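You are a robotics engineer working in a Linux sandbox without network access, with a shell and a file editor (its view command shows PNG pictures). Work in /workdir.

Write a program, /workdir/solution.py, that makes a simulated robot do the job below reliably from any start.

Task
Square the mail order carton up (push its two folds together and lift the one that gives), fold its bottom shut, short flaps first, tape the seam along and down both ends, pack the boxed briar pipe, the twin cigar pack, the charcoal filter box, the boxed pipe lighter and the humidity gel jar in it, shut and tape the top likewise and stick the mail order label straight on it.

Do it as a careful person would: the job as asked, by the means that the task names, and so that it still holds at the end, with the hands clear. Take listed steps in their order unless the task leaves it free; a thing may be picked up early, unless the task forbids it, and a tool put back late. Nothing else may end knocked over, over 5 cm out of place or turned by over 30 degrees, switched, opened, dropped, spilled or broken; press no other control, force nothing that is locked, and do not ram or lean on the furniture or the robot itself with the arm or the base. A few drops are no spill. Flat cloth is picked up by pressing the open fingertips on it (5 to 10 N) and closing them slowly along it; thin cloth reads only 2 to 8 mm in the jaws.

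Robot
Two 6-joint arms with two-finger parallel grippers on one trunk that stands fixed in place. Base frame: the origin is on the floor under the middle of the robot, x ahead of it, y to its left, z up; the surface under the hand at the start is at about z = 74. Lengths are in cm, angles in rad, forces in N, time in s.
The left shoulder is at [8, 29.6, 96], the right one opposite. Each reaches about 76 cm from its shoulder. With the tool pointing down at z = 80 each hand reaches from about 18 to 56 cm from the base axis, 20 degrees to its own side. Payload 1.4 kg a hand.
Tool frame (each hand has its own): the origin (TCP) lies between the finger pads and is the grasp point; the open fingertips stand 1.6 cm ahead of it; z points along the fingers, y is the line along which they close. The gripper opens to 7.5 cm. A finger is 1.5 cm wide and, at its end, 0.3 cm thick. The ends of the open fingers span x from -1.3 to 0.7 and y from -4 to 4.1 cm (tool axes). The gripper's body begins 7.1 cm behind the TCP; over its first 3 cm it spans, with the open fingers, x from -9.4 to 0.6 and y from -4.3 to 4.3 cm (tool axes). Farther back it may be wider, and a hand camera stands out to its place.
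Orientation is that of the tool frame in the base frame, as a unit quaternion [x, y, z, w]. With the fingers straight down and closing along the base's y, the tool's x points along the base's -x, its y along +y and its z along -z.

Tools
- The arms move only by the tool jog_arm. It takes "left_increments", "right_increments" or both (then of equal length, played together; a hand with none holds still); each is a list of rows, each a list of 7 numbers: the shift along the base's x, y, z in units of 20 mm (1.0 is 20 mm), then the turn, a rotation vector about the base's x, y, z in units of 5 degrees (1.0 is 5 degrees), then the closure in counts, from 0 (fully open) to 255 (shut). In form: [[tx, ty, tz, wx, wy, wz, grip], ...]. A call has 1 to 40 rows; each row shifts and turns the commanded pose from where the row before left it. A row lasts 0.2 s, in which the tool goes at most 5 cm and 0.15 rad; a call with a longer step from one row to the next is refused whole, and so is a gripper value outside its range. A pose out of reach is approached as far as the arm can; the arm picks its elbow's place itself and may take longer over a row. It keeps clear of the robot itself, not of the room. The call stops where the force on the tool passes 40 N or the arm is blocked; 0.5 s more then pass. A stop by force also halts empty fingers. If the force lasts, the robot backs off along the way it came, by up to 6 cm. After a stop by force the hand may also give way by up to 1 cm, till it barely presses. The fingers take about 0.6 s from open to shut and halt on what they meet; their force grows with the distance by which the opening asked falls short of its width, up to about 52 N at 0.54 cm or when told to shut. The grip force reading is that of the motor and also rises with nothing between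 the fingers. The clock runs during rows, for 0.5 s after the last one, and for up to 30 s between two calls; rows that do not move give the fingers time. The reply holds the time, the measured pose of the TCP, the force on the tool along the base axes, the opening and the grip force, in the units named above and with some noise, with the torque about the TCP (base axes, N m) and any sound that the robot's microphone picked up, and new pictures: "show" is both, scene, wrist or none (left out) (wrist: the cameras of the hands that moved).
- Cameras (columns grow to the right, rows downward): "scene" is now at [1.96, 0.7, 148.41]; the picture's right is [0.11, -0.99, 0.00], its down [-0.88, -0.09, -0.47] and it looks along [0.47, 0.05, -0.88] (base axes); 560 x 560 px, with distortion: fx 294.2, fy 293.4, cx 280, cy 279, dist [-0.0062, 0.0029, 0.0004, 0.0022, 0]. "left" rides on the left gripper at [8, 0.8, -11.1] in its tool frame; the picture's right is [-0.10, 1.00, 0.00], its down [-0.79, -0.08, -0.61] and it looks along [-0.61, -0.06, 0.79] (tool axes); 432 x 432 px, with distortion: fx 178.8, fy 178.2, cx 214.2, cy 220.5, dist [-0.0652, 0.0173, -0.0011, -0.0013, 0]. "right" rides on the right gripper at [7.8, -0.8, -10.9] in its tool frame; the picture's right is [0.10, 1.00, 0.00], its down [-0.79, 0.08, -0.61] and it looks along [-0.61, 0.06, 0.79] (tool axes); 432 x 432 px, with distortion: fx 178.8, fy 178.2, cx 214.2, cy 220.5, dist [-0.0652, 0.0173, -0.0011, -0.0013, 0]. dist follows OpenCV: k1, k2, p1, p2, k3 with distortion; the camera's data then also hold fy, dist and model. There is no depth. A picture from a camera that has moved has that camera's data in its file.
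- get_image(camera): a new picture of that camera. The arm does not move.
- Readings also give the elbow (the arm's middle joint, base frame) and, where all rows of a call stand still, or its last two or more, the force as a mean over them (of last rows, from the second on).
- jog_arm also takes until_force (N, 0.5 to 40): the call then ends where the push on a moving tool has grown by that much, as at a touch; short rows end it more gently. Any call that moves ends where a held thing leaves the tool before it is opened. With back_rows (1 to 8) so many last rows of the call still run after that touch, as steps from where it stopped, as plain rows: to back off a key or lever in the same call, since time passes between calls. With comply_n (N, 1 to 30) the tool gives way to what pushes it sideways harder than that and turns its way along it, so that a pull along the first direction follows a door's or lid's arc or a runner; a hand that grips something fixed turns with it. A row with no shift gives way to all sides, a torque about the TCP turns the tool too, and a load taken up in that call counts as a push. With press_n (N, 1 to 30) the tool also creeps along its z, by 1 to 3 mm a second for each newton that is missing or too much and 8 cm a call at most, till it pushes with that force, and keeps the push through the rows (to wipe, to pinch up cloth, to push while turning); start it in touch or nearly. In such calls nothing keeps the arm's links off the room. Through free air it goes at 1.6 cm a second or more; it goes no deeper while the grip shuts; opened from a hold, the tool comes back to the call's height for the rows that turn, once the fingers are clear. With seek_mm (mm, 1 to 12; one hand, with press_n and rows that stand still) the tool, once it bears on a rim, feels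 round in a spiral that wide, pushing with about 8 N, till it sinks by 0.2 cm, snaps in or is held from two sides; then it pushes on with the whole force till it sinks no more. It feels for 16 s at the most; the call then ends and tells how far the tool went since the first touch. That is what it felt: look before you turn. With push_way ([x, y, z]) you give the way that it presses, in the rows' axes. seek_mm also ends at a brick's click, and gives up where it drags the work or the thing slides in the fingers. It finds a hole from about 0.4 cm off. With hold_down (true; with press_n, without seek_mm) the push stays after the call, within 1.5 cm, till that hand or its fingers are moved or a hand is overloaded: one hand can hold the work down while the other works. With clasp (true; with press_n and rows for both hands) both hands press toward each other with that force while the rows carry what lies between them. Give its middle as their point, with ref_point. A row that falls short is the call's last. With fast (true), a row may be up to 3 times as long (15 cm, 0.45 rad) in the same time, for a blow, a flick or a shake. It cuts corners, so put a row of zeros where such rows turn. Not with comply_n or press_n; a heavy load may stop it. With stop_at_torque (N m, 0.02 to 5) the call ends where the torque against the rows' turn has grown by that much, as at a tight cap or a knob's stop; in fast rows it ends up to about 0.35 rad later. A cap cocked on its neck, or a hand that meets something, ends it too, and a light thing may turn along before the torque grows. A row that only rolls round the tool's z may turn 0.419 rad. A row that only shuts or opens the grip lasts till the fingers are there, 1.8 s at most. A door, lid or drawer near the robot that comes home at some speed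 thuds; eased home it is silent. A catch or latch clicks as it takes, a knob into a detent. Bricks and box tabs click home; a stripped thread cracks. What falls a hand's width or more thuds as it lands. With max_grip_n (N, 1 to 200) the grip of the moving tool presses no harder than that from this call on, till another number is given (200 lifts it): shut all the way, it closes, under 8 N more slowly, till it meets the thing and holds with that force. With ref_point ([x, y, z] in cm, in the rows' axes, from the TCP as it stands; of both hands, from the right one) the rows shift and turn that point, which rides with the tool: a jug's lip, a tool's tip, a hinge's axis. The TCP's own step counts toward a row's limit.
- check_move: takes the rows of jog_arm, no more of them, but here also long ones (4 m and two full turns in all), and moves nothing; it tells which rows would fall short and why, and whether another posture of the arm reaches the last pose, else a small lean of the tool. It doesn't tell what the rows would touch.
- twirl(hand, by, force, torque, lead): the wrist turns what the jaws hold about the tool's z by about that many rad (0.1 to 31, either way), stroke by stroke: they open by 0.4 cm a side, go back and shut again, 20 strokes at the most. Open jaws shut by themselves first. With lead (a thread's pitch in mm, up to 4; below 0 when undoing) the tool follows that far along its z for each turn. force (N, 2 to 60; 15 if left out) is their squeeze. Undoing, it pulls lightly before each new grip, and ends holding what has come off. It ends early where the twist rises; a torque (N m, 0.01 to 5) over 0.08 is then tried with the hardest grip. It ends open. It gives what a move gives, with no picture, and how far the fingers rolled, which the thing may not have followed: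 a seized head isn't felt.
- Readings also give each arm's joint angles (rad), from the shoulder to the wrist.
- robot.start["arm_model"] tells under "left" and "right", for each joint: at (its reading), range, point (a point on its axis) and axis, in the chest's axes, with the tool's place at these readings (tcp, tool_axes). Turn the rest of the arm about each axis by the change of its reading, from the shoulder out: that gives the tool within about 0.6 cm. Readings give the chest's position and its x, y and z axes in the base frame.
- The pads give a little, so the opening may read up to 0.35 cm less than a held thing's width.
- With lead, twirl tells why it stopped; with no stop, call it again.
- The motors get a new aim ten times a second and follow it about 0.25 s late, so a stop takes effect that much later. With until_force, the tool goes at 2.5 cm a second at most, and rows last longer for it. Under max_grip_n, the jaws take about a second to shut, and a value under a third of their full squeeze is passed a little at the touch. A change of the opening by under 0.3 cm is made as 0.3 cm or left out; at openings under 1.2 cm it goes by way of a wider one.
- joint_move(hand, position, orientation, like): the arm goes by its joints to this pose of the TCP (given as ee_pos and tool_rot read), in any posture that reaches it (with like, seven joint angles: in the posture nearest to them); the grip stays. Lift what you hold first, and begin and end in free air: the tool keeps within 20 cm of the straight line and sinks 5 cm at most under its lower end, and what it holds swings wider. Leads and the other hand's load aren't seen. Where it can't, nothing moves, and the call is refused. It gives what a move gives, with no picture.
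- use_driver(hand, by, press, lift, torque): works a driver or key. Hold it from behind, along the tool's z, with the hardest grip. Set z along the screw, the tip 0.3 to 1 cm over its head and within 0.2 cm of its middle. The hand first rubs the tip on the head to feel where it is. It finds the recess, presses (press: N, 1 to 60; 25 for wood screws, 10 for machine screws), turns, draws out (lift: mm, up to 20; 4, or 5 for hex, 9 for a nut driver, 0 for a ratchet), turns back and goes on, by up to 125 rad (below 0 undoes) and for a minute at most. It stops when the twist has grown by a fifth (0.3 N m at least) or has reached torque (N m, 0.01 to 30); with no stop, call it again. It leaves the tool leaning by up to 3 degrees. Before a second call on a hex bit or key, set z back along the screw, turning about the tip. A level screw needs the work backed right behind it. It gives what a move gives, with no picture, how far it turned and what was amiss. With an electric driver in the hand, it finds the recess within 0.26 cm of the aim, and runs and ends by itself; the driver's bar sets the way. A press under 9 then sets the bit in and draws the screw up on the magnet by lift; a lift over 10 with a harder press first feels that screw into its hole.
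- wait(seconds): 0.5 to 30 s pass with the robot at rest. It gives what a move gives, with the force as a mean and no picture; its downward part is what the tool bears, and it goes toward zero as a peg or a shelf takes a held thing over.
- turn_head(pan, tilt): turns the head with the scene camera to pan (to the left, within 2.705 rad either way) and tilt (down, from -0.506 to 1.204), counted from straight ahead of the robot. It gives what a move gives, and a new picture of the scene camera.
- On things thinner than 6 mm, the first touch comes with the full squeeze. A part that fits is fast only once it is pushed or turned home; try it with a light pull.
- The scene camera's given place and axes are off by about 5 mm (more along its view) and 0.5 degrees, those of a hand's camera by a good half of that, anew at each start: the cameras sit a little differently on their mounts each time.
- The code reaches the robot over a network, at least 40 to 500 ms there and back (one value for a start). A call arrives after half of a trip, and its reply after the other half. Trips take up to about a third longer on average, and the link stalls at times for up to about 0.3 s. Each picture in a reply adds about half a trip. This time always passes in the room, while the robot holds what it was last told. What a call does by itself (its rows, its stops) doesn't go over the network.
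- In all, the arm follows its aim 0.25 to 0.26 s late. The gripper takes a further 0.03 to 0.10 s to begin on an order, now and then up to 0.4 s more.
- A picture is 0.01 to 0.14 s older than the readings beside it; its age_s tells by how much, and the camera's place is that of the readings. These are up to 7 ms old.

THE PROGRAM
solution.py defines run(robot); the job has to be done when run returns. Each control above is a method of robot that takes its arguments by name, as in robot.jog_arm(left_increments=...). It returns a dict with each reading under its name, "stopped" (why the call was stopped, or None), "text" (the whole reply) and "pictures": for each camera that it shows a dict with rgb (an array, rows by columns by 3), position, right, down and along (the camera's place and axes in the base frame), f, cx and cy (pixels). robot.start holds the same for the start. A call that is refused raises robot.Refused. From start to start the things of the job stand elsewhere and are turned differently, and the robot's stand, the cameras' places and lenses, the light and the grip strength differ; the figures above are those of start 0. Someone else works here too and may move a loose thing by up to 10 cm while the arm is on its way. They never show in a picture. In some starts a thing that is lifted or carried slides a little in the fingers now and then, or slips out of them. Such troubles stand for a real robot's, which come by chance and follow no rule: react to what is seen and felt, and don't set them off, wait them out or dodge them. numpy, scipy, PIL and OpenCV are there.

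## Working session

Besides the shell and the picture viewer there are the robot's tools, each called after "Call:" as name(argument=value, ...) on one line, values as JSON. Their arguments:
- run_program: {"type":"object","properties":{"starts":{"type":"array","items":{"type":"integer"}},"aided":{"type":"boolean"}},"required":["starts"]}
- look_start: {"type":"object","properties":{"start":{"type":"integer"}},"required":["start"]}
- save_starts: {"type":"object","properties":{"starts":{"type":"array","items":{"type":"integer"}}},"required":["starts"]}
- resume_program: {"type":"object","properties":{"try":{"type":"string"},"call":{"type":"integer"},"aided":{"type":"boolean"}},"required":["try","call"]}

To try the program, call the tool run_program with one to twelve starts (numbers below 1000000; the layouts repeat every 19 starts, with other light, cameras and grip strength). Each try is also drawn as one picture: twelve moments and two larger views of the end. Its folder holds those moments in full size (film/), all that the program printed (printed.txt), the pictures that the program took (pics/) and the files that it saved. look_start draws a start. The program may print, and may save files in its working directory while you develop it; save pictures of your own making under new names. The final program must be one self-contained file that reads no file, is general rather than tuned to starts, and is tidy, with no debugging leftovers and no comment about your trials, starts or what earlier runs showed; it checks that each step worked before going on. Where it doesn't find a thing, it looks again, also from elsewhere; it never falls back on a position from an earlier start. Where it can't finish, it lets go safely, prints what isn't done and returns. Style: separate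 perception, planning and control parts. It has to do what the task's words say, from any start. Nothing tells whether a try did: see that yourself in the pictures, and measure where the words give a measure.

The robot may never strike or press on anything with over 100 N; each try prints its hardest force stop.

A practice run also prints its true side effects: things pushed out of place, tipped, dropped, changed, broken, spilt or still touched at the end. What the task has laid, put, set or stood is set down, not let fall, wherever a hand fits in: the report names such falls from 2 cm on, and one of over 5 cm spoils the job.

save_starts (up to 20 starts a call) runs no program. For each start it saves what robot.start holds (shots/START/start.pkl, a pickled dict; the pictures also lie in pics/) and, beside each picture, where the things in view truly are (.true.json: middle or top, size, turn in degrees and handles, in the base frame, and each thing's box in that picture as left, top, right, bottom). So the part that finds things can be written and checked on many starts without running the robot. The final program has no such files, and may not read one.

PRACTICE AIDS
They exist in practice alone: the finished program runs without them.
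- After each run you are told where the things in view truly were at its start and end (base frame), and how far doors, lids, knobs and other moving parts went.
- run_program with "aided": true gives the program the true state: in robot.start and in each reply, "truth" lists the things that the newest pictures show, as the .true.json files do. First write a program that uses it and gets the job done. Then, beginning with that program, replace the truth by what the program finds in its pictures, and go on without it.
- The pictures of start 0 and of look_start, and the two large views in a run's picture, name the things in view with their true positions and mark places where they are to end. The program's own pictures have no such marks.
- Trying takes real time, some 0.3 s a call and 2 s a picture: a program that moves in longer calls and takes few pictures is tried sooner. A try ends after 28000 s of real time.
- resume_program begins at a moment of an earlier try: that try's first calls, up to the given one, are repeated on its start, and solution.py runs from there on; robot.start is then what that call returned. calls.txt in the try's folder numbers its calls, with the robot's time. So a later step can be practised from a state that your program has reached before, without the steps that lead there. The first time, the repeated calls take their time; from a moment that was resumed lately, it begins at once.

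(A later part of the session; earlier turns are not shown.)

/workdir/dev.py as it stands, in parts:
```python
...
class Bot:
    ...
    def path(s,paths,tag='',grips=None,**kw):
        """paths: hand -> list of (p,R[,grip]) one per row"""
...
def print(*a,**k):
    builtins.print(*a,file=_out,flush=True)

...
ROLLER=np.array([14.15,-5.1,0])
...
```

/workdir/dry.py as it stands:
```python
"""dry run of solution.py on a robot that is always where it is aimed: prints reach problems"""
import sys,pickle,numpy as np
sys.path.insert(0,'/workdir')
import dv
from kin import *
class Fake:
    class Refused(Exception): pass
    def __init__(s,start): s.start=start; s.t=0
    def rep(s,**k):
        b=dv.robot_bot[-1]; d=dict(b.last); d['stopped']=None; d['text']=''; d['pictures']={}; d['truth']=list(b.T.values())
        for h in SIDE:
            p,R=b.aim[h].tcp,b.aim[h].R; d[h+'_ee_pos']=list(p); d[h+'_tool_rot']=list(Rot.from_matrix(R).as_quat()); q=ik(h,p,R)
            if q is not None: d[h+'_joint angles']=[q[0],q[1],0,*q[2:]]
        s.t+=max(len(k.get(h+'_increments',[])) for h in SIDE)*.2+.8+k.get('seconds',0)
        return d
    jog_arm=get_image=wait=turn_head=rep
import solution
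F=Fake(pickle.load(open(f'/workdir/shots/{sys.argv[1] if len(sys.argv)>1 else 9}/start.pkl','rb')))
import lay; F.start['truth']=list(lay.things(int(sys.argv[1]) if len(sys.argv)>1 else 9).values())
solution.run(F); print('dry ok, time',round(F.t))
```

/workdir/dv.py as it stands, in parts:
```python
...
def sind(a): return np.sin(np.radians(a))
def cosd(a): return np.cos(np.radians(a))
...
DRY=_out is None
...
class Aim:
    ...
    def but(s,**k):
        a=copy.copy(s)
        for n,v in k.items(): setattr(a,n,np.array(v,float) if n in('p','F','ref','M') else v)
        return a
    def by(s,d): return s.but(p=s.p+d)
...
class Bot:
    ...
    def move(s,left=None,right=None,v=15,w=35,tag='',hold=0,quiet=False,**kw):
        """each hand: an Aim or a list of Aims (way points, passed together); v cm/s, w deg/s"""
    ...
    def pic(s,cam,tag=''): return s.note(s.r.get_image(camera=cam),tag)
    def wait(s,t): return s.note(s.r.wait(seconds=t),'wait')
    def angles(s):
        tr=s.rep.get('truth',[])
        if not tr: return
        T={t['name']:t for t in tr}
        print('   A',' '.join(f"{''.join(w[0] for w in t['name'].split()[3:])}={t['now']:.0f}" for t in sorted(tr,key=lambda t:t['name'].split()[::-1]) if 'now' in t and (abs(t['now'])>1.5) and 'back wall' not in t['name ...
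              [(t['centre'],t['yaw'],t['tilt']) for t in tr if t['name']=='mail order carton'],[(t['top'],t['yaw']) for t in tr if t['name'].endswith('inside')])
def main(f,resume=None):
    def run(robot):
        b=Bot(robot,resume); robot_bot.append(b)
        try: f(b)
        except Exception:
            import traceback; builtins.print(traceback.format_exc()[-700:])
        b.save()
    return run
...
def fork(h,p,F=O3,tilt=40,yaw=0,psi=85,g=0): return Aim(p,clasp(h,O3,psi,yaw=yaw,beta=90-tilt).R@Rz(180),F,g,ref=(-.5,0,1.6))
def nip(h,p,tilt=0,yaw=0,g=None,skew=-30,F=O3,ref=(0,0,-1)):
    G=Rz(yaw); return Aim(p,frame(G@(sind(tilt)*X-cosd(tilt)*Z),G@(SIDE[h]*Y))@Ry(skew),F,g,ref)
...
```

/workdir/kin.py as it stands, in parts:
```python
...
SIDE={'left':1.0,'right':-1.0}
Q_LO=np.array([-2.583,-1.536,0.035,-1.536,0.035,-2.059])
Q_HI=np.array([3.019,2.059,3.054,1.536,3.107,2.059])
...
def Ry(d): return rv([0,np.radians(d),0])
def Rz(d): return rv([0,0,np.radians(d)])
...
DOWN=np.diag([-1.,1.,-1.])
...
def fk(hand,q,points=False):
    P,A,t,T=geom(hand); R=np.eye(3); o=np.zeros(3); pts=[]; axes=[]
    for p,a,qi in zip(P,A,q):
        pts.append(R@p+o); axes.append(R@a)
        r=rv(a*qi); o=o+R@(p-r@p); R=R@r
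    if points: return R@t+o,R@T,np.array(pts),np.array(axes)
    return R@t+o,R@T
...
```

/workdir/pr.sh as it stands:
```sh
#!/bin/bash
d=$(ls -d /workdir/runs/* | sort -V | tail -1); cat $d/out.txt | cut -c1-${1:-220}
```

Call:
resume_program(try="runs/027_start9", call=74, aided=true)

```text
start 9: the program ran to its end; ended at 259 s after 17 calls; force stops 0; side effects: wc carton back bottom is still touched; wc carton front bottom is still touched; picture: runs/028_start9/film.png
truly, at the start (base frame, cm): mail order carton middle [37.0, 3.4, 74.2], turned -98.0 degrees; boxed briar pipe middle [58.5, 10.2, 75.9], turned -84.0 degrees; mail order carton inside top [32.6, 4.0, 82.8], turned -98.0 degrees; twin cigar pack middle [38.0, 39.1, 75.3], turned -84.0 degrees; charcoal filter box middle [46.7, 32.5, 75.7], turned 101.0 degrees; boxed pipe lighter middle [58.4, 27.5, 75.4], turned 21.0 degrees; humidity gel jar middle [27.9, 29.9, 75.9], turned -30.0 degrees; mail order label middle [48.9, -35.1, 81.5], turned -98.0 degrees; red tape gun middle [32.0, -47.0, 76.9], turned 2.0 degrees; label feeder middle [51.5, -35.4, 77.7], turned -98.0 degrees; mail order carton right wall middle [34.2, -17.4, 74.5], turned to 2.0 degrees (shut 90.0, open 0.0); mail order carton right bottom flap middle [25.2, -16.2, 74.5], turned to -0.0 degrees (shut 90.0, open 0.0); mail order carton back wall middle [34.7, -13.4, 75.2], turned to 178.0 degrees (shut 90.0, open 0.0); mail order carton back bottom flap middle [25.4, -12.1, 75.2], turned to 0.0 degrees (shut 90.0, open 0.0); mail order carton back top flap middle [44.0, -14.7, 75.2], turned to 0.0 degrees (shut 90.0, open 0.0)
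truly, at the end (base frame, cm): mail order carton middle [33.4, -1.4, 87.6], turned -87.0 degrees; boxed briar pipe middle [58.5, 10.2, 75.9], turned -84.0 degrees; mail order carton inside top [42.0, -0.9, 92.1], turned -87.0 degrees; twin cigar pack middle [37.5, 38.9, 75.3], turned -86.0 degrees; charcoal filter box middle [46.7, 32.5, 75.7], turned 101.0 degrees; boxed pipe lighter middle [58.4, 27.5, 75.4], turned 21.0 degrees; humidity gel jar middle [27.9, 29.9, 75.9], turned -30.0 degrees; mail order label middle [48.9, -35.1, 81.5], turned -98.0 degrees; mail order carton front bottom flap middle [33.7, -1.4, 97.0], turned to 4.0 degrees (shut 90.0, open 0.0); mail order carton back bottom flap middle [50.2, -0.8, 97.0], turned to 6.7 degrees (shut 90.0, open 0.0); mail order carton left bottom flap middle [41.5, 7.4, 93.5], turned to 74.4 degrees (shut 90.0, open 0.0); mail order carton right bottom flap middle [42.6, -9.5, 93.0], turned to 81.2 degrees (shut 90.0, open 0.0); mail order carton back wall middle [50.7, -0.8, 87.6], turned to 91.3 degrees (shut 90.0, open 0.0); mail order carton left wall middle [41.4, 11.6, 87.6], turned to 88.7 degrees (shut 90.0, open 0.0); mail order carton right wall middle [42.8, -13.8, 87.6], turned to 88.7 degrees (shut 90.0, open 0.0); mail order carton front top flap middle [33.4, -1.4, 78.3], turned to 0.3 degrees (shut 90.0, open 0.0)
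truly, parts that move: mail order carton right wall turns from 90 (shut) to 0 (open) degrees: 2 at the start, 2 to 92 on the way, 88.7 at the end; mail order carton right bottom flap turns from 90 (shut) to 0 (open) degrees: -0 at the start, -0.3 to 153 on the way, 81.2 at the end; mail order carton back wall turns from 90 (shut) to 0 (open) degrees: 178 at the start, 88 to 178 on the way, 91.3 at the end; mail order carton back bottom flap turns from 90 (shut) to 0 (open) degrees: 0 at the start, 0 to 7.3 on the way, 6.7 at the end; mail order carton back top flap turns from 90 (shut) to 0 (open) degrees: 0 at the start, 0 to 1 on the way, 1 at the end; mail order carton left bottom flap turns from 90 (shut) to 0 (open) degrees: 64.8 at the start, 64.8 to 134.6 on the way, 74.4 at the end; mail order carton front bottom flap turns from 90 (shut) to 0 (open) degrees: 0 at the start, -1.1 to 12.8 on the way, 4 at the end; mail order carton left wall turns from 90 (shut) to 0 (open) degrees: 87.5 at the start, 86.8 to 90.6 on the way, 88.7 at the end
```

```bash
cd /workdir && ./pr.sh 150; python3 mont.py last scene 5 1.1 140,130,420,380 -15:
```

```text
#75 in       t=227 l [ 46.2  12.7 101.6] err [0.  0.  0.4] r [ 1. -1. -0.] push [-0. -1. -1.] w 5.79 
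#75 in       t=227 r [ 35.3 -14.7 104.3] err [-0.1 -0.2 -0.7] r [-1.  1. -0.] push [-1. -1.  2.] w 7.5 
#76 shut     t=229 l [ 46.1  12.6 101.6] err [-0.  -0.1  0.4] r [ 0. -1. -0.] push [-0. -0. -0.] w 0.26 
   A lbf=96 rbf=7 lw=88 rw=88 [([28.1, 6.4, 87.6], -96.0, 90)] [([36.8, 5.5, 92.1], -96.0)]
#77 carry    t=232 l [ 46.7   7.5 101.8] err [0.1 0.  0.6] r [ 0. -0.  0.] push [ 1. -1. -1.] w 0.26 
#77 carry    t=232 r [ 35.4 -20.7 104.7] err [ 0.  -0.2 -0.4] r [-1.  0. -0.] push [-1. -0.  2.] w 7.5 
   A lbf=96 rbf=7 lw=88 rw=88 [([29.4, -0.5, 87.7], -90.0, 90)] [([38.1, -0.5, 92.1], -90.0)]
#78 pre      t=234 r [ 38.4 -15.6 100. ] err [0.3 0.1 0.2] r [ 0. -0. -0.] push [-0.  0. -1.] w 7.5 
#79          t=236 r [ 37.6 -10.7  99.4] err [-0.5  0.1  0.3] r [1. 0. 1.] push [ 1.  4. -3.] w 7.5 
   A lbf=96 rbf=23 lw=88 rw=88 [([29.3, -0.5, 87.6], -91.0, 90)] [([38.0, -0.6, 92.1], -91.0)]
#80          t=237 r [37.6 -8.4 97.7] err [-0.5 -0.5  0.6] r [-0.  0. -1.] push [ 2.  6. -7.] w 7.48 
   A lbf=96 rbf=49 lw=88 rw=88 [([29.3, -0.3, 87.6], -91.0, 90)] [([38.0, -0.5, 92.1], -91.0)]
#81          t=239 r [37.6 -6.4 92.5] err [-0.5 -0.1 -0.2] r [-1.  1. -0.] push [ 1.  1. -5.] w 7.5 
   A lbf=74 rbf=109 lw=88 rw=88 [([29.5, -0.3, 87.6], -91.0, 90)] [([38.1, -0.4, 92.1], -91.0)]
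#82          t=241 r [37.5 -7.3 89.4] err [-0.6 -0.3 -0.4] r [-0.  1. -0.] push [ 0. -2. -3.] w 7.5 
   A lbf=74 rbf=136 lw=88 rw=88 [([29.5, -0.4, 87.6], -91.0, 90)] [([38.1, -0.4, 92.1], -91.0)]
#83          t=242 r [37.5 -9.5 87.1] err [-0.6 -0.8 -0.4] r [-1.  2. -1.] push [ 0. -2. -2.] w 7.5 
   A lbf=74 rbf=153 rw=92 [([29.5, -2.0, 87.6], -90.0, 90)] [([38.2, -2.0, 92.1], -90.0)]
#84 off      t=245 r [ 38.1  -7.6 101.4] err [-0.  -0.  -0.9] r [-1.  1. -0.] push [-1. -1.  3.] w 7.5 
   A lbf=74 rbf=85 lw=88 rw=88 [([29.5, -0.8, 87.6], -90.0, 90)] [([38.2, -0.7, 92.1], -90.0)]
#85 pre      t=248 r [26.7 -6.3 99.7] err [ 0.   0.2 -0.2] r [-0.  1.  0.] push [-0. -0.  2.] w 0.0 
#86          t=250 r [31.8 -7.2 99.3] err [ 0.  -0.7 -0.1] r [-1. -0. -1.] push [ 5.  1. -2.] w 0.0 
   A bbf=5 fbf=12 lbf=75 rbf=81 lw=91 rw=91 [([30.5, -2.5, 88.4], -87.0, 92)] [([39.4, -2.0, 92.5], -87.0)]
#87          t=252 r [33.2 -7.1 98. ] err [-1.1 -0.6  0.2] r [-2.  1.  0.] push [ 7.  1. -8.] w 0.0 
   A bbf=5 fbf=12 lbf=75 rbf=81 lw=91 rw=91 [([32.6, -2.5, 87.7], -86.0, 90)] [([41.2, -1.8, 92.1], -86.0)]
#88          t=254 r [34.  -7.1 96.2] err [-1.9 -0.6  0.9] r [-1.  2.  1.] push [  7.   2. -13.] w 0.0 
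   A bbf=7 fbf=12 lbf=75 rbf=82 ftf=-5 lw=91 rw=91 [([34.1, -2.2, 87.6], -85.0, 90)] [([42.7, -1.4, 92.1], -85.0)]
#89          t=255 r [34.3 -7.  95.1] err [-2.  -0.5  2.1] r [-1.  1.  1.] push [  7.   4. -20.] w 0.0 
   A bbf=7 fbf=12 lbf=75 rbf=82 ftf=-9 lw=91 rw=91 [([34.6, -2.1, 87.6], -85.0, 90)] [([43.3, -1.3, 92.1], -85.0)]
#90          t=257 r [35.1 -6.7 94.5] err [-0.8 -0.2  3.8] r [ 1. -2.  0.] push [  7.   5. -25.] w 0.0 
   A bbf=7 fbf=13 lbf=76 rbf=82 ftf=-13 lw=91 rw=91 [([35.1, -2.1, 87.5], -85.0, 89)] [([43.7, -1.2, 92.0], -85.0)]
#91 off      t=258 r [32.7 -7.1 98.9] err [-0.8 -0.6 -1. ] r [-1.  3.  0.] push [ 1. -0.  3.] w 0.0 
   A bbf=7 fbf=4 lbf=74 rbf=81 lw=89 rw=89 [([33.4, -1.4, 87.6], -87.0, 90)] [([42.0, -0.9, 92.1], -87.0)]
(825, 1540, 3)
```

View /workdir/v/a.png

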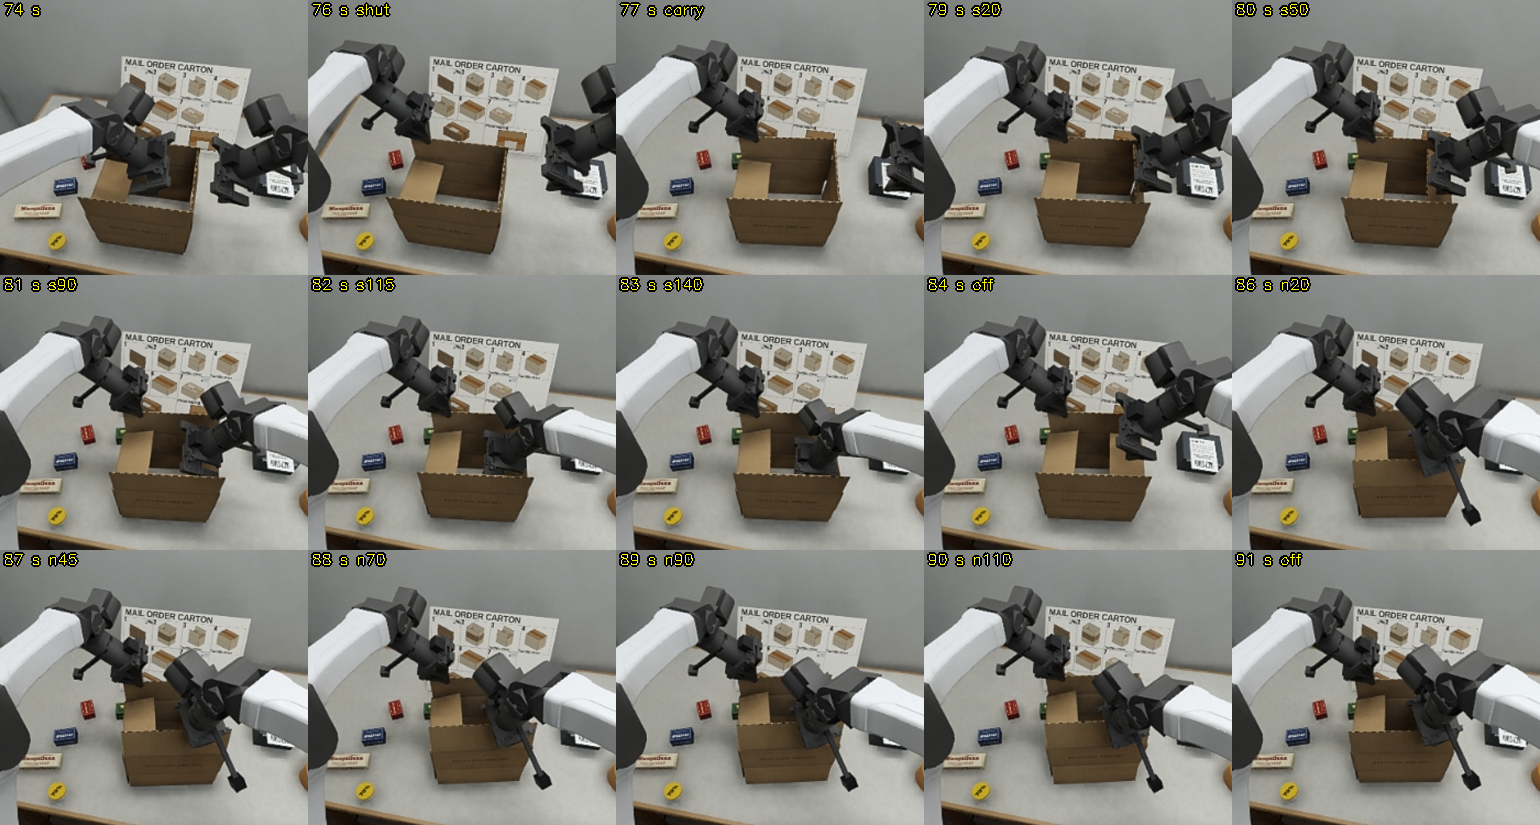

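```bash
cd /workdir
cat > solution.py <<'EOF'
import sys; sys.path.insert(0,'/workdir')
from dv import *
def f(b):
    C=np.array([38.2,-.7,92.7]); yaw=0; u=-Y; v=X
    def look(): b.pic('scene'); b.angles()
    H=C+12.6*u
    def arc(H,n,al,r): return H+r*(sind(al)*n+cosd(al)*Z)
    def nor(n,al): return cosd(al)*n-sind(al)*Z
    def A(al,P,r=6.8): return fork('right',arc(H,-u,al,r),P*nor(-u,al),yaw=yaw,psi=80,tilt=np.interp(al,[80,135,170],[40,18,0]))
    for al,T in((115,1),(115,3)):
        b.move(right=[A(80,0),A(al,3)],v=8,tag='in',show='scene',quiet=True); b.angles()
        for k in range(T): b.wait(30)
        look()
        b.move(right=[A(80,0),A(50,0,8)],tag='off',show='scene',quiet=True); b.angles(); b.wait(10); look()
    b.move(right=[A(80,0),A(115,3),A(140,3),A(165,3)],v=8,tag='in',show='scene'); b.angles()
    b.move(right=[A(140,0),A(110,0),A(80,0),A(50,0,8)],tag='off',show='scene',quiet=True); b.angles(); b.wait(10); look()
run=main(f,(28,84))
EOF
python3 dry.py
```

```text
dry ok, time 174
```

Call:
resume_program(try="runs/028_start9", call=84, aided=true)

```text
start 9: the program ran to its end; ended at 416 s after 18 calls; force stops 0; side effects: wc carton back bottom is still touched; picture: runs/029_start9/film.png
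truly, at the start (base frame, cm): mail order carton middle [37.0, 3.4, 74.2], turned -98.0 degrees; boxed briar pipe middle [58.5, 10.2, 75.9], turned -84.0 degrees; mail order carton inside top [32.6, 4.0, 82.8], turned -98.0 degrees; twin cigar pack middle [38.0, 39.1, 75.3], turned -84.0 degrees; charcoal filter box middle [46.7, 32.5, 75.7], turned 101.0 degrees; boxed pipe lighter middle [58.4, 27.5, 75.4], turned 21.0 degrees; humidity gel jar middle [27.9, 29.9, 75.9], turned -30.0 degrees; mail order label middle [48.9, -35.1, 81.5], turned -98.0 degrees; red tape gun middle [32.0, -47.0, 76.9], turned 2.0 degrees; label feeder middle [51.5, -35.4, 77.7], turned -98.0 degrees; mail order carton right wall middle [34.2, -17.4, 74.5], turned to 2.0 degrees (shut 90.0, open 0.0); mail order carton right bottom flap middle [25.2, -16.2, 74.5], turned to -0.0 degrees (shut 90.0, open 0.0); mail order carton back wall middle [34.7, -13.4, 75.2], turned to 178.0 degrees (shut 90.0, open 0.0); mail order carton back bottom flap middle [25.4, -12.1, 75.2], turned to 0.0 degrees (shut 90.0, open 0.0); mail order carton back top flap middle [44.0, -14.7, 75.2], turned to 0.0 degrees (shut 90.0, open 0.0)
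truly, at the end (base frame, cm): mail order carton middle [29.5, -1.0, 87.7], turned -90.0 degrees; boxed briar pipe middle [58.5, 10.2, 75.9], turned -84.0 degrees; mail order carton inside top [38.2, -1.0, 92.1], turned -90.0 degrees; twin cigar pack middle [37.5, 38.9, 75.3], turned -86.0 degrees; charcoal filter box middle [46.7, 32.5, 75.7], turned 101.0 degrees; boxed pipe lighter middle [58.4, 27.5, 75.4], turned 21.0 degrees; humidity gel jar middle [27.9, 29.9, 75.9], turned -30.0 degrees; mail order label middle [48.9, -35.1, 81.5], turned -98.0 degrees; mail order carton right bottom flap middle [38.4, -9.7, 91.8], turned to 97.3 degrees (shut 90.0, open 0.0); mail order carton back bottom flap middle [46.8, -1.6, 97.0], turned to 1.2 degrees (shut 90.0, open 0.0); mail order carton right wall middle [38.2, -14.0, 87.7], turned to 87.7 degrees (shut 90.0, open 0.0); mail order carton left bottom flap middle [38.0, 7.2, 93.5], turned to 74.2 degrees (shut 90.0, open 0.0); mail order carton front bottom flap middle [29.4, -1.0, 97.0], turned to -1.1 degrees (shut 90.0, open 0.0); mail order carton back wall middle [46.9, -1.6, 87.7], turned to 92.3 degrees (shut 90.0, open 0.0); mail order carton left wall middle [38.2, 11.3, 87.6], turned to 87.7 degrees (shut 90.0, open 0.0); mail order carton right top flap middle [38.2, -14.0, 78.7], turned to 0.8 degrees (shut 90.0, open 0.0)
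truly, parts that move: mail order carton right wall turns from 90 (shut) to 0 (open) degrees: 2 at the start, 2 to 92 on the way, 87.7 at the end; mail order carton right bottom flap turns from 90 (shut) to 0 (open) degrees: -0 at the start, -0 to 169.6 on the way, 97.3 at the end; mail order carton back wall turns from 90 (shut) to 0 (open) degrees: 178 at the start, 88 to 178 on the way, 92.3 at the end; mail order carton back bottom flap turns from 90 (shut) to 0 (open) degrees: 0 at the start, 0 to 1.3 on the way, 1.2 at the end; mail order carton back top flap turns from 90 (shut) to 0 (open) degrees: 0 at the start, 0 to 1 on the way, 1 at the end; mail order carton front bottom flap turns from 90 (shut) to 0 (open) degrees: -1.1 at the start, -1.1 to -1.1 on the way, -1.1 at the end; mail order carton left bottom flap turns from 90 (shut) to 0 (open) degrees: 96.6 at the start, 74.2 to 96.6 on the way, 74.2 at the end; mail order carton right top flap turns from 90 (shut) to 0 (open) degrees: 0.8 at the start, 0.8 to 0.8 on the way, 0.8 at the end
```

```bash
cd /workdir && ./pr.sh 150
```

```text
   A lbf=74 rbf=137 rw=88 [([29.5, -0.8, 87.6], -90.0, 90)] [([38.2, -0.7, 92.1], -90.0)]
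   A lbf=74 rbf=137 rw=88 [([29.5, -0.8, 87.6], -90.0, 90)] [([38.2, -0.7, 92.1], -90.0)]
   A lbf=74 rbf=95 rw=88 [([29.5, -0.8, 87.6], -90.0, 90)] [([38.2, -0.7, 92.1], -90.0)]
   A lbf=74 rbf=95 rw=88 [([29.5, -0.8, 87.6], -90.0, 90)] [([38.2, -0.7, 92.1], -90.0)]
   A lbf=74 rbf=136 rw=88 [([29.5, -0.8, 87.6], -90.0, 90)] [([38.2, -0.7, 92.1], -90.0)]
   A lbf=74 rbf=136 rw=88 [([29.5, -0.8, 87.6], -90.0, 90)] [([38.2, -0.7, 92.1], -90.0)]
   A lbf=74 rbf=102 rw=88 [([29.5, -0.8, 87.6], -90.0, 90)] [([38.2, -0.7, 92.1], -90.0)]
   A lbf=74 rbf=102 rw=88 [([29.5, -0.8, 87.6], -90.0, 90)] [([38.2, -0.7, 92.1], -90.0)]
#99 in       t=402 r [ 38.1 -11.8  86.1] err [-0.1 -0.3  0. ] r [-0.  0. -0.] push [ 0. -3. -1.] w 7.5 
   A lbf=74 rbf=170 rw=92 [([29.5, -2.4, 87.7], -90.0, 90)] [([38.2, -2.3, 92.1], -90.0)]
   A lbf=74 rbf=97 rw=88 [([29.5, -1.1, 87.7], -90.0, 90)] [([38.2, -1.0, 92.1], -90.0)]
   A lbf=74 rbf=97 rw=88 [([29.5, -1.0, 87.7], -90.0, 90)] [([38.2, -1.0, 92.1], -90.0)]
```

```bash
cd /workdir
cat > solution.py <<'EOF'
import sys; sys.path.insert(0,'/workdir')
from dv import *
def f(b):
    C=np.array([38.2,-1.3,92.7]); yaw=0; u=-Y; v=X
    def look(): b.pic('scene'); b.angles()
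    def arc(H,n,al,r): return H+r*(sind(al)*n+cosd(al)*Z)
    def nor(n,al): return cosd(al)*n-sind(al)*Z
    HF=C+8.6*v+8.5*u+.2*Z
    def far(al,g=None,M=0): return nip('right',arc(HF,-v,al,8.2),2+al,yaw,g=g,skew=-45).but(M=M*u)
    b.move(right=[b.aim['right'].by(6*Z+4*u),far(0,60).by(4*Z+4*u).but(R=Ry(-12)@far(0).R),far(0)],tag='in')
    b.move(right=far(0,255),hold=4,tag='shut')
    a=b.aim['left']; b.move(a.but(g=60),hold=3,quiet=True)
    H=C-12.6*u
    def A(al,P,r=6.8): return fork('left',arc(H,u,al,r),P*nor(u,al),yaw=yaw,psi=80,tilt=np.interp(al,[80,135,170],[40,18,0]))
    b.move([a.by(4*Z-4*u).but(R=Ry(-12)@a.R),A(20,0,13)],tag='off',show='scene'); b.angles()
    for T in(10,20,30):
        b.move([A(50,0,8),A(80,0),A(108,3)],v=8,tag='in',show='scene',quiet=True); b.angles(); b.wait(T)
        b.move([A(80,0),A(50,0,8),A(0,0,12).by(-4*u)],tag='off',show='scene',quiet=True); b.angles()
        b.move(right=[far(15,M=.3),far(35,M=.5)],v=5,tag='far',show='scene'); b.angles()
        if not DRY and b.T['back bottom flap']['now']>25: break
        b.move(right=far(0),v=5,tag='back',quiet=True)
run=main(f,(29,101))
EOF
python3 dry.py; tail -2 runs/029_start9/calls.txt
```

```text
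dry ok, time 101
101 415.6 s wait
102 415.8 s get_image
```

```bash
cd /workdir && sed -i 's/(29,101)/(29,102)/' solution.py && python3 dry.py
```

```text
dry ok, time 101
```

Call:
resume_program(try="runs/029_start9", call=102, aided=true)

```text
start 9: the program ran to its end; ended at 518 s after 19 calls; force stops 0; side effects: wc carton back bottom is still touched; picture: runs/030_start9/film.png
truly, at the start (base frame, cm): mail order carton middle [37.0, 3.4, 74.2], turned -98.0 degrees; boxed briar pipe middle [58.5, 10.2, 75.9], turned -84.0 degrees; mail order carton inside top [32.6, 4.0, 82.8], turned -98.0 degrees; twin cigar pack middle [38.0, 39.1, 75.3], turned -84.0 degrees; charcoal filter box middle [46.7, 32.5, 75.7], turned 101.0 degrees; boxed pipe lighter middle [58.4, 27.5, 75.4], turned 21.0 degrees; humidity gel jar middle [27.9, 29.9, 75.9], turned -30.0 degrees; mail order label middle [48.9, -35.1, 81.5], turned -98.0 degrees; red tape gun middle [32.0, -47.0, 76.9], turned 2.0 degrees; label feeder middle [51.5, -35.4, 77.7], turned -98.0 degrees; mail order carton right wall middle [34.2, -17.4, 74.5], turned to 2.0 degrees (shut 90.0, open 0.0); mail order carton right bottom flap middle [25.2, -16.2, 74.5], turned to -0.0 degrees (shut 90.0, open 0.0); mail order carton back wall middle [34.7, -13.4, 75.2], turned to 178.0 degrees (shut 90.0, open 0.0); mail order carton back bottom flap middle [25.4, -12.1, 75.2], turned to 0.0 degrees (shut 90.0, open 0.0); mail order carton back top flap middle [44.0, -14.7, 75.2], turned to 0.0 degrees (shut 90.0, open 0.0)
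truly, at the end (base frame, cm): mail order carton middle [30.0, 0.1, 88.0], turned -90.0 degrees; boxed briar pipe middle [58.5, 10.2, 75.9], turned -84.0 degrees; mail order carton inside top [38.7, 0.1, 92.4], turned -90.0 degrees; twin cigar pack middle [37.5, 38.9, 75.3], turned -86.0 degrees; charcoal filter box middle [46.7, 32.5, 75.7], turned 101.0 degrees; boxed pipe lighter middle [58.4, 27.5, 75.4], turned 21.0 degrees; humidity gel jar middle [27.9, 29.9, 75.9], turned -30.0 degrees; mail order label middle [48.9, -35.1, 81.5], turned -98.0 degrees; mail order carton back bottom flap middle [47.2, -0.4, 97.3], turned to 2.6 degrees (shut 90.0, open 0.0); mail order carton right bottom flap middle [38.8, -8.6, 92.8], turned to 90.9 degrees (shut 90.0, open 0.0); mail order carton left bottom flap middle [38.6, 8.4, 93.6], turned to 74.3 degrees (shut 90.0, open 0.0); mail order carton back wall middle [47.4, -0.7, 87.9], turned to 92.3 degrees (shut 90.0, open 0.0); mail order carton right wall middle [38.7, -13.0, 88.3], turned to 87.7 degrees (shut 90.0, open 0.0); mail order carton left wall middle [38.8, 12.4, 87.6], turned to 87.7 degrees (shut 90.0, open 0.0); mail order carton front bottom flap middle [30.0, 0.3, 97.3], turned to -1.4 degrees (shut 90.0, open 0.0); mail order carton back top flap middle [47.3, -0.9, 78.6], turned to 0.9 degrees (shut 90.0, open 0.0)
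truly, parts that move: mail order carton right wall turns from 90 (shut) to 0 (open) degrees: 2 at the start, 2 to 91.9 on the way, 87.7 at the end; mail order carton right bottom flap turns from 90 (shut) to 0 (open) degrees: -0 at the start, -0 to 169.6 on the way, 90.9 at the end; mail order carton back wall turns from 90 (shut) to 0 (open) degrees: 178 at the start, 88.1 to 178 on the way, 92.3 at the end; mail order carton back bottom flap turns from 90 (shut) to 0 (open) degrees: 0 at the start, 0 to 18.3 on the way, 2.6 at the end; mail order carton back top flap turns from 90 (shut) to 0 (open) degrees: 0 at the start, 0 to 1.2 on the way, 0.9 at the end; mail order carton left bottom flap turns from 90 (shut) to 0 (open) degrees: 74.2 at the start, 74.2 to 124.3 on the way, 74.3 at the end; mail order carton front bottom flap turns from 90 (shut) to 0 (open) degrees: -1.1 at the start, -1.4 to -1.1 on the way, -1.4 at the end; mail order carton left wall turns from 90 (shut) to 0 (open) degrees: 87.8 at the start, 87.5 to 91.9 on the way, 87.7 at the end
```

```bash
cd /workdir && ./pr.sh 150; python3 mont.py last scene 5 1.1 140,130,420,380 -5:
```

```text
#103 in       t=418 r [ 46.8 -10.1 101.3] err [-0.  -0.3  0.2] r [-1. -1. -0.] push [-0.  1. -1.] w 5.7 
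#104 shut     t=420 r [ 46.7 -10.  101.3] err [-0.1 -0.2  0.2] r [-0. -0.  0.] push [ 0.  1. -1.] w 0.29 
#106 off      t=424 l [ 38.3   6.4 104.9] err [ 0.1 -0.5 -0. ] r [-0. -1. -0.] push [-1.  1.  1.] w 7.5 
   A lbf=74 rbf=97 lw=88 rw=88 [([29.6, -0.9, 87.6], -90.0, 90)] [([38.3, -0.9, 92.1], -90.0)]
   A lbf=124 rbf=93 lw=88 rw=88 [([29.6, -0.8, 87.6], -90.0, 90)] [([38.3, -0.9, 92.1], -90.0)]
   A lbf=74 rbf=93 lw=88 rw=88 [([29.6, -0.8, 87.6], -91.0, 90)] [([38.3, -0.8, 92.1], -91.0)]
#110 far      t=443 r [ 42.4  -9.7 101.9] err [0.3 0.1 2.3] r [ 2. -1. -1.] push [10.  6. -6.] w 0.95 
   A bbf=18 lbf=75 rbf=93 lw=88 rw=88 [([28.8, -0.7, 87.6], -89.0, 86)] [([37.2, -0.6, 92.7], -89.0)]
   A bbf=2 lbf=124 rbf=91 lw=88 rw=88 [([29.7, -0.1, 87.8], -90.0, 90)] [([38.4, 0.0, 92.2], -90.0)]
   A bbf=2 lbf=74 rbf=91 lw=88 rw=88 [([29.7, -0.1, 87.8], -90.0, 90)] [([38.3, 0.0, 92.2], -90.0)]
#115 far      t=474 r [ 42.4  -9.3 102.2] err [0.3 0.5 2.5] r [ 3. -1.  0.] push [10.  5. -6.] w 0.88 
   A bbf=18 lbf=75 rbf=91 lw=88 rw=88 [([29.1, -0.1, 87.6], -90.0, 85)] [([37.3, -0.1, 92.8], -90.0)]
   A bbf=2 lbf=122 rbf=91 lw=88 rw=88 [([29.9, 0.1, 87.9], -90.0, 90)] [([38.6, 0.2, 92.3], -90.0)]
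   A bbf=2 lbf=74 rbf=91 lw=88 rw=88 [([29.9, 0.1, 87.8], -90.0, 90)] [([38.6, 0.1, 92.3], -90.0)]
#120 far      t=516 r [ 42.2  -9.2 102.2] err [0.1 0.6 2.6] r [ 4. -1.  0.] push [10.  5. -6.] w 0.86 
   A bbf=18 lbf=75 rbf=91 lw=88 rw=88 [([29.0, 0.0, 87.6], -90.0, 85)] [([37.2, 0.0, 92.9], -90.0)]
(275, 1540, 3)
```

View /workdir/v/a.png

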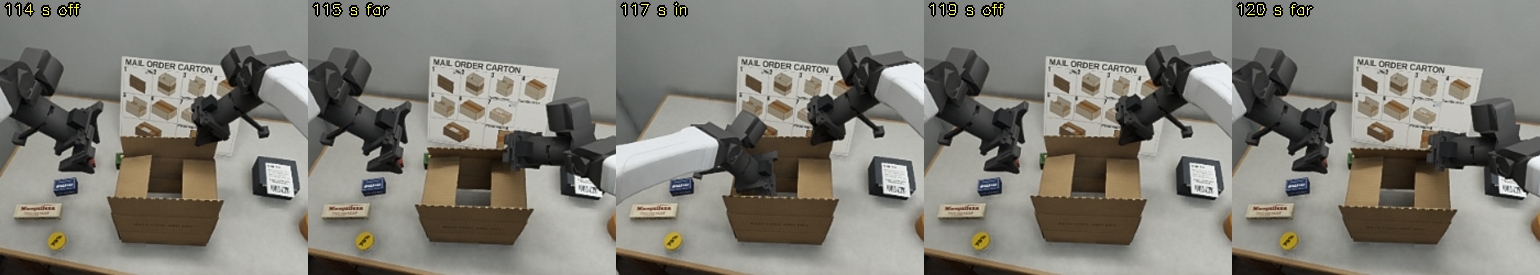

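```bash
cd /workdir
grep -n "def gun_pose" -A12 dev.py; grep -n "ROLLER\|^CAM" dev.py | head; cat > kv.py <<'EOF'
"""vectorised reach margin"""
import numpy as np
from kin import *
def ikv(hand,p,R):
    s=SIDE[hand]; x,z=R[...,:,0],R[...,:,2]
    d=p-4.4*x-16.63*z-np.array([6,30*s,96]); az=np.arctan2(d[...,1],d[...,0]); c,sn=np.cos(az),np.sin(az)
    loc=lambda a:(c*a[...,0]+sn*a[...,1],-sn*a[...,0]+c*a[...,1],a[...,2]+0*c)
    zx,zy,zz=loc(z); xx,xy,xz=loc(x); yx,yy,yz=loc(R[...,:,1])
    q5=np.arccos(np.clip(-s*zy,-1,1)); pitch=np.arctan2(zx,zz)%(2*np.pi); pitch=np.where(pitch>1.6*np.pi,pitch-2*np.pi,pitch)
    r=np.hypot(d[...,0],d[...,1])-2-7.4*np.sin(pitch); h=d[...,2]-7.4*np.cos(pitch)
    L1,L2,off=26.4,np.hypot(6,24.5),np.arctan2(6,24.5); cc=(r*r+h*h-L1*L1-L2*L2)/(2*L1*L2); e=np.arccos(np.clip(cc,-1,1))
    q2=np.arctan2(r,h)-np.arctan2(L2*np.sin(e),L1+L2*np.cos(e)); q3=e+off
    ax,azz=np.cos(pitch),-np.sin(pitch)
    q6=s*np.arctan2(ax*yx+azz*yz,ax*xx+azz*xz)
    q=np.stack([-s*az,q2,q3,pitch-q2-q3,q5,q6],-1)
    m=np.minimum(q-Q_LO,Q_HI-q); m[...,2]=np.minimum(m[...,2],q3-.3)
    return q,np.where(np.abs(cc)>1,-1,m.min(-1))
if __name__=='__main__':
    rng=np.random.default_rng(0)
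    for h in SIDE:
        q=rng.uniform([-1,0,.5,-1.4,.2,-2],[1,1.2,2.2,1.4,2.9,2]); p,R=fk(h,q); print(np.abs(ikv(h,p,R)[0]-q).max())
EOF
python3 kv.py; cat > s3.py <<'EOF'
from kv import *
Z=np.array([0,0,1.]); ROLLER=np.array([14.15,-5.1,0])
def gunR(t,phi):
    T=Rz(t)@[1,0,0]; c,s=np.cos(np.radians(phi)),np.sin(np.radians(phi))
    Xg=-(c*T+s*Z); Yg=-s*T+c*Z
    return np.c_[Xg,Yg,np.cross(Xg,Yg)]
xs=np.arange(26,58,2.); ys=np.arange(-30,12,2.); G=np.stack(np.meshgrid(xs,ys,indexing='ij'),-1); G=np.concatenate([G,0*G[...,:1]],-1)
def ok(flip,tau,hx,t,PA=105,PB=35):
    Rg=Ry(-tau)@DOWN@Rz(180*flip); pg=np.array([hx,-1.7,-.5]); T=Rz(t)@[1,0,0]; m=9
    for top in(85,93.4):
        for s,dz,ph in((-13.7,-5.5,PA),(-13.7,0,PA),(-12,1.2,85),(0,1.2,60),(12,1.2,PB+5),(13.7,0,PB),(13.7,-6,PB),(13.7,-6,PB+20)):
            R=gunR(t,ph); m=np.minimum(m,ikv('right',G+s*T+(top+dz)*Z+R@(pg-ROLLER),R@Rg)[1])
    return m
if __name__=='__main__':
  for flip in(0,1):
    for tau in(-20,0,20,35,50):
        out=[]
        for t in range(0,360,15):
            m=ok(flip,tau,-6,t); n=(m>.12).sum()
            if n>2: c=G[m>.12].mean(0); out.append(f"t{t}:{n}({c[0]:.0f},{c[1]:.0f})")
        print(flip,tau,*out)
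EOF
python3 s3.py
```

```text
113:def gun_pose(c,t,phi):
114-    a=np.radians(phi); X=-(np.cos(a)*t+np.sin(a)*Z); Y=-np.sin(a)*t+np.cos(a)*Z
115-    G=np.c_[X,Y,np.cross(X,Y)]; return c-G@ROLLER,G
90:CAM={'left':(np.array([8,.8,-11.1]),np.array([[-.1,1,0],[-.79,-.08,-.61],[-.61,-.06,.79]]).T),'right':(np.array([7.8,-.8,-10.9]),np.array([[.1,1,0],[-.79,.08,-.61],[-.61,.06,.79]]).T)}
112:ROLLER=np.array([14.15,-5.1,0])
115:    G=np.c_[X,Y,np.cross(X,Y)]; return c-G@ROLLER,G
1.887379141862766e-15
2.4424906541753444e-15
0 -20
0 0
0 20
0 35
0 50
1 -20 t120:6(56,7) t135:11(53,9)
1 0 t60:3(49,-29) t75:46(47,-26) t90:122(44,-22) t105:181(44,-15) t120:216(42,-6) t135:172(41,0) t150:78(37,5) t165:13(31,9)
1 20 t75:6(41,-30) t90:65(44,-26) t105:138(43,-21) t120:193(41,-15) t135:181(37,-6) t150:109(32,-3) t165:43(29,-0)
1 35 t105:26(43,-25) t120:27(41,-16) t135:29(36,-8) t150:29(29,-1)
1 50
```

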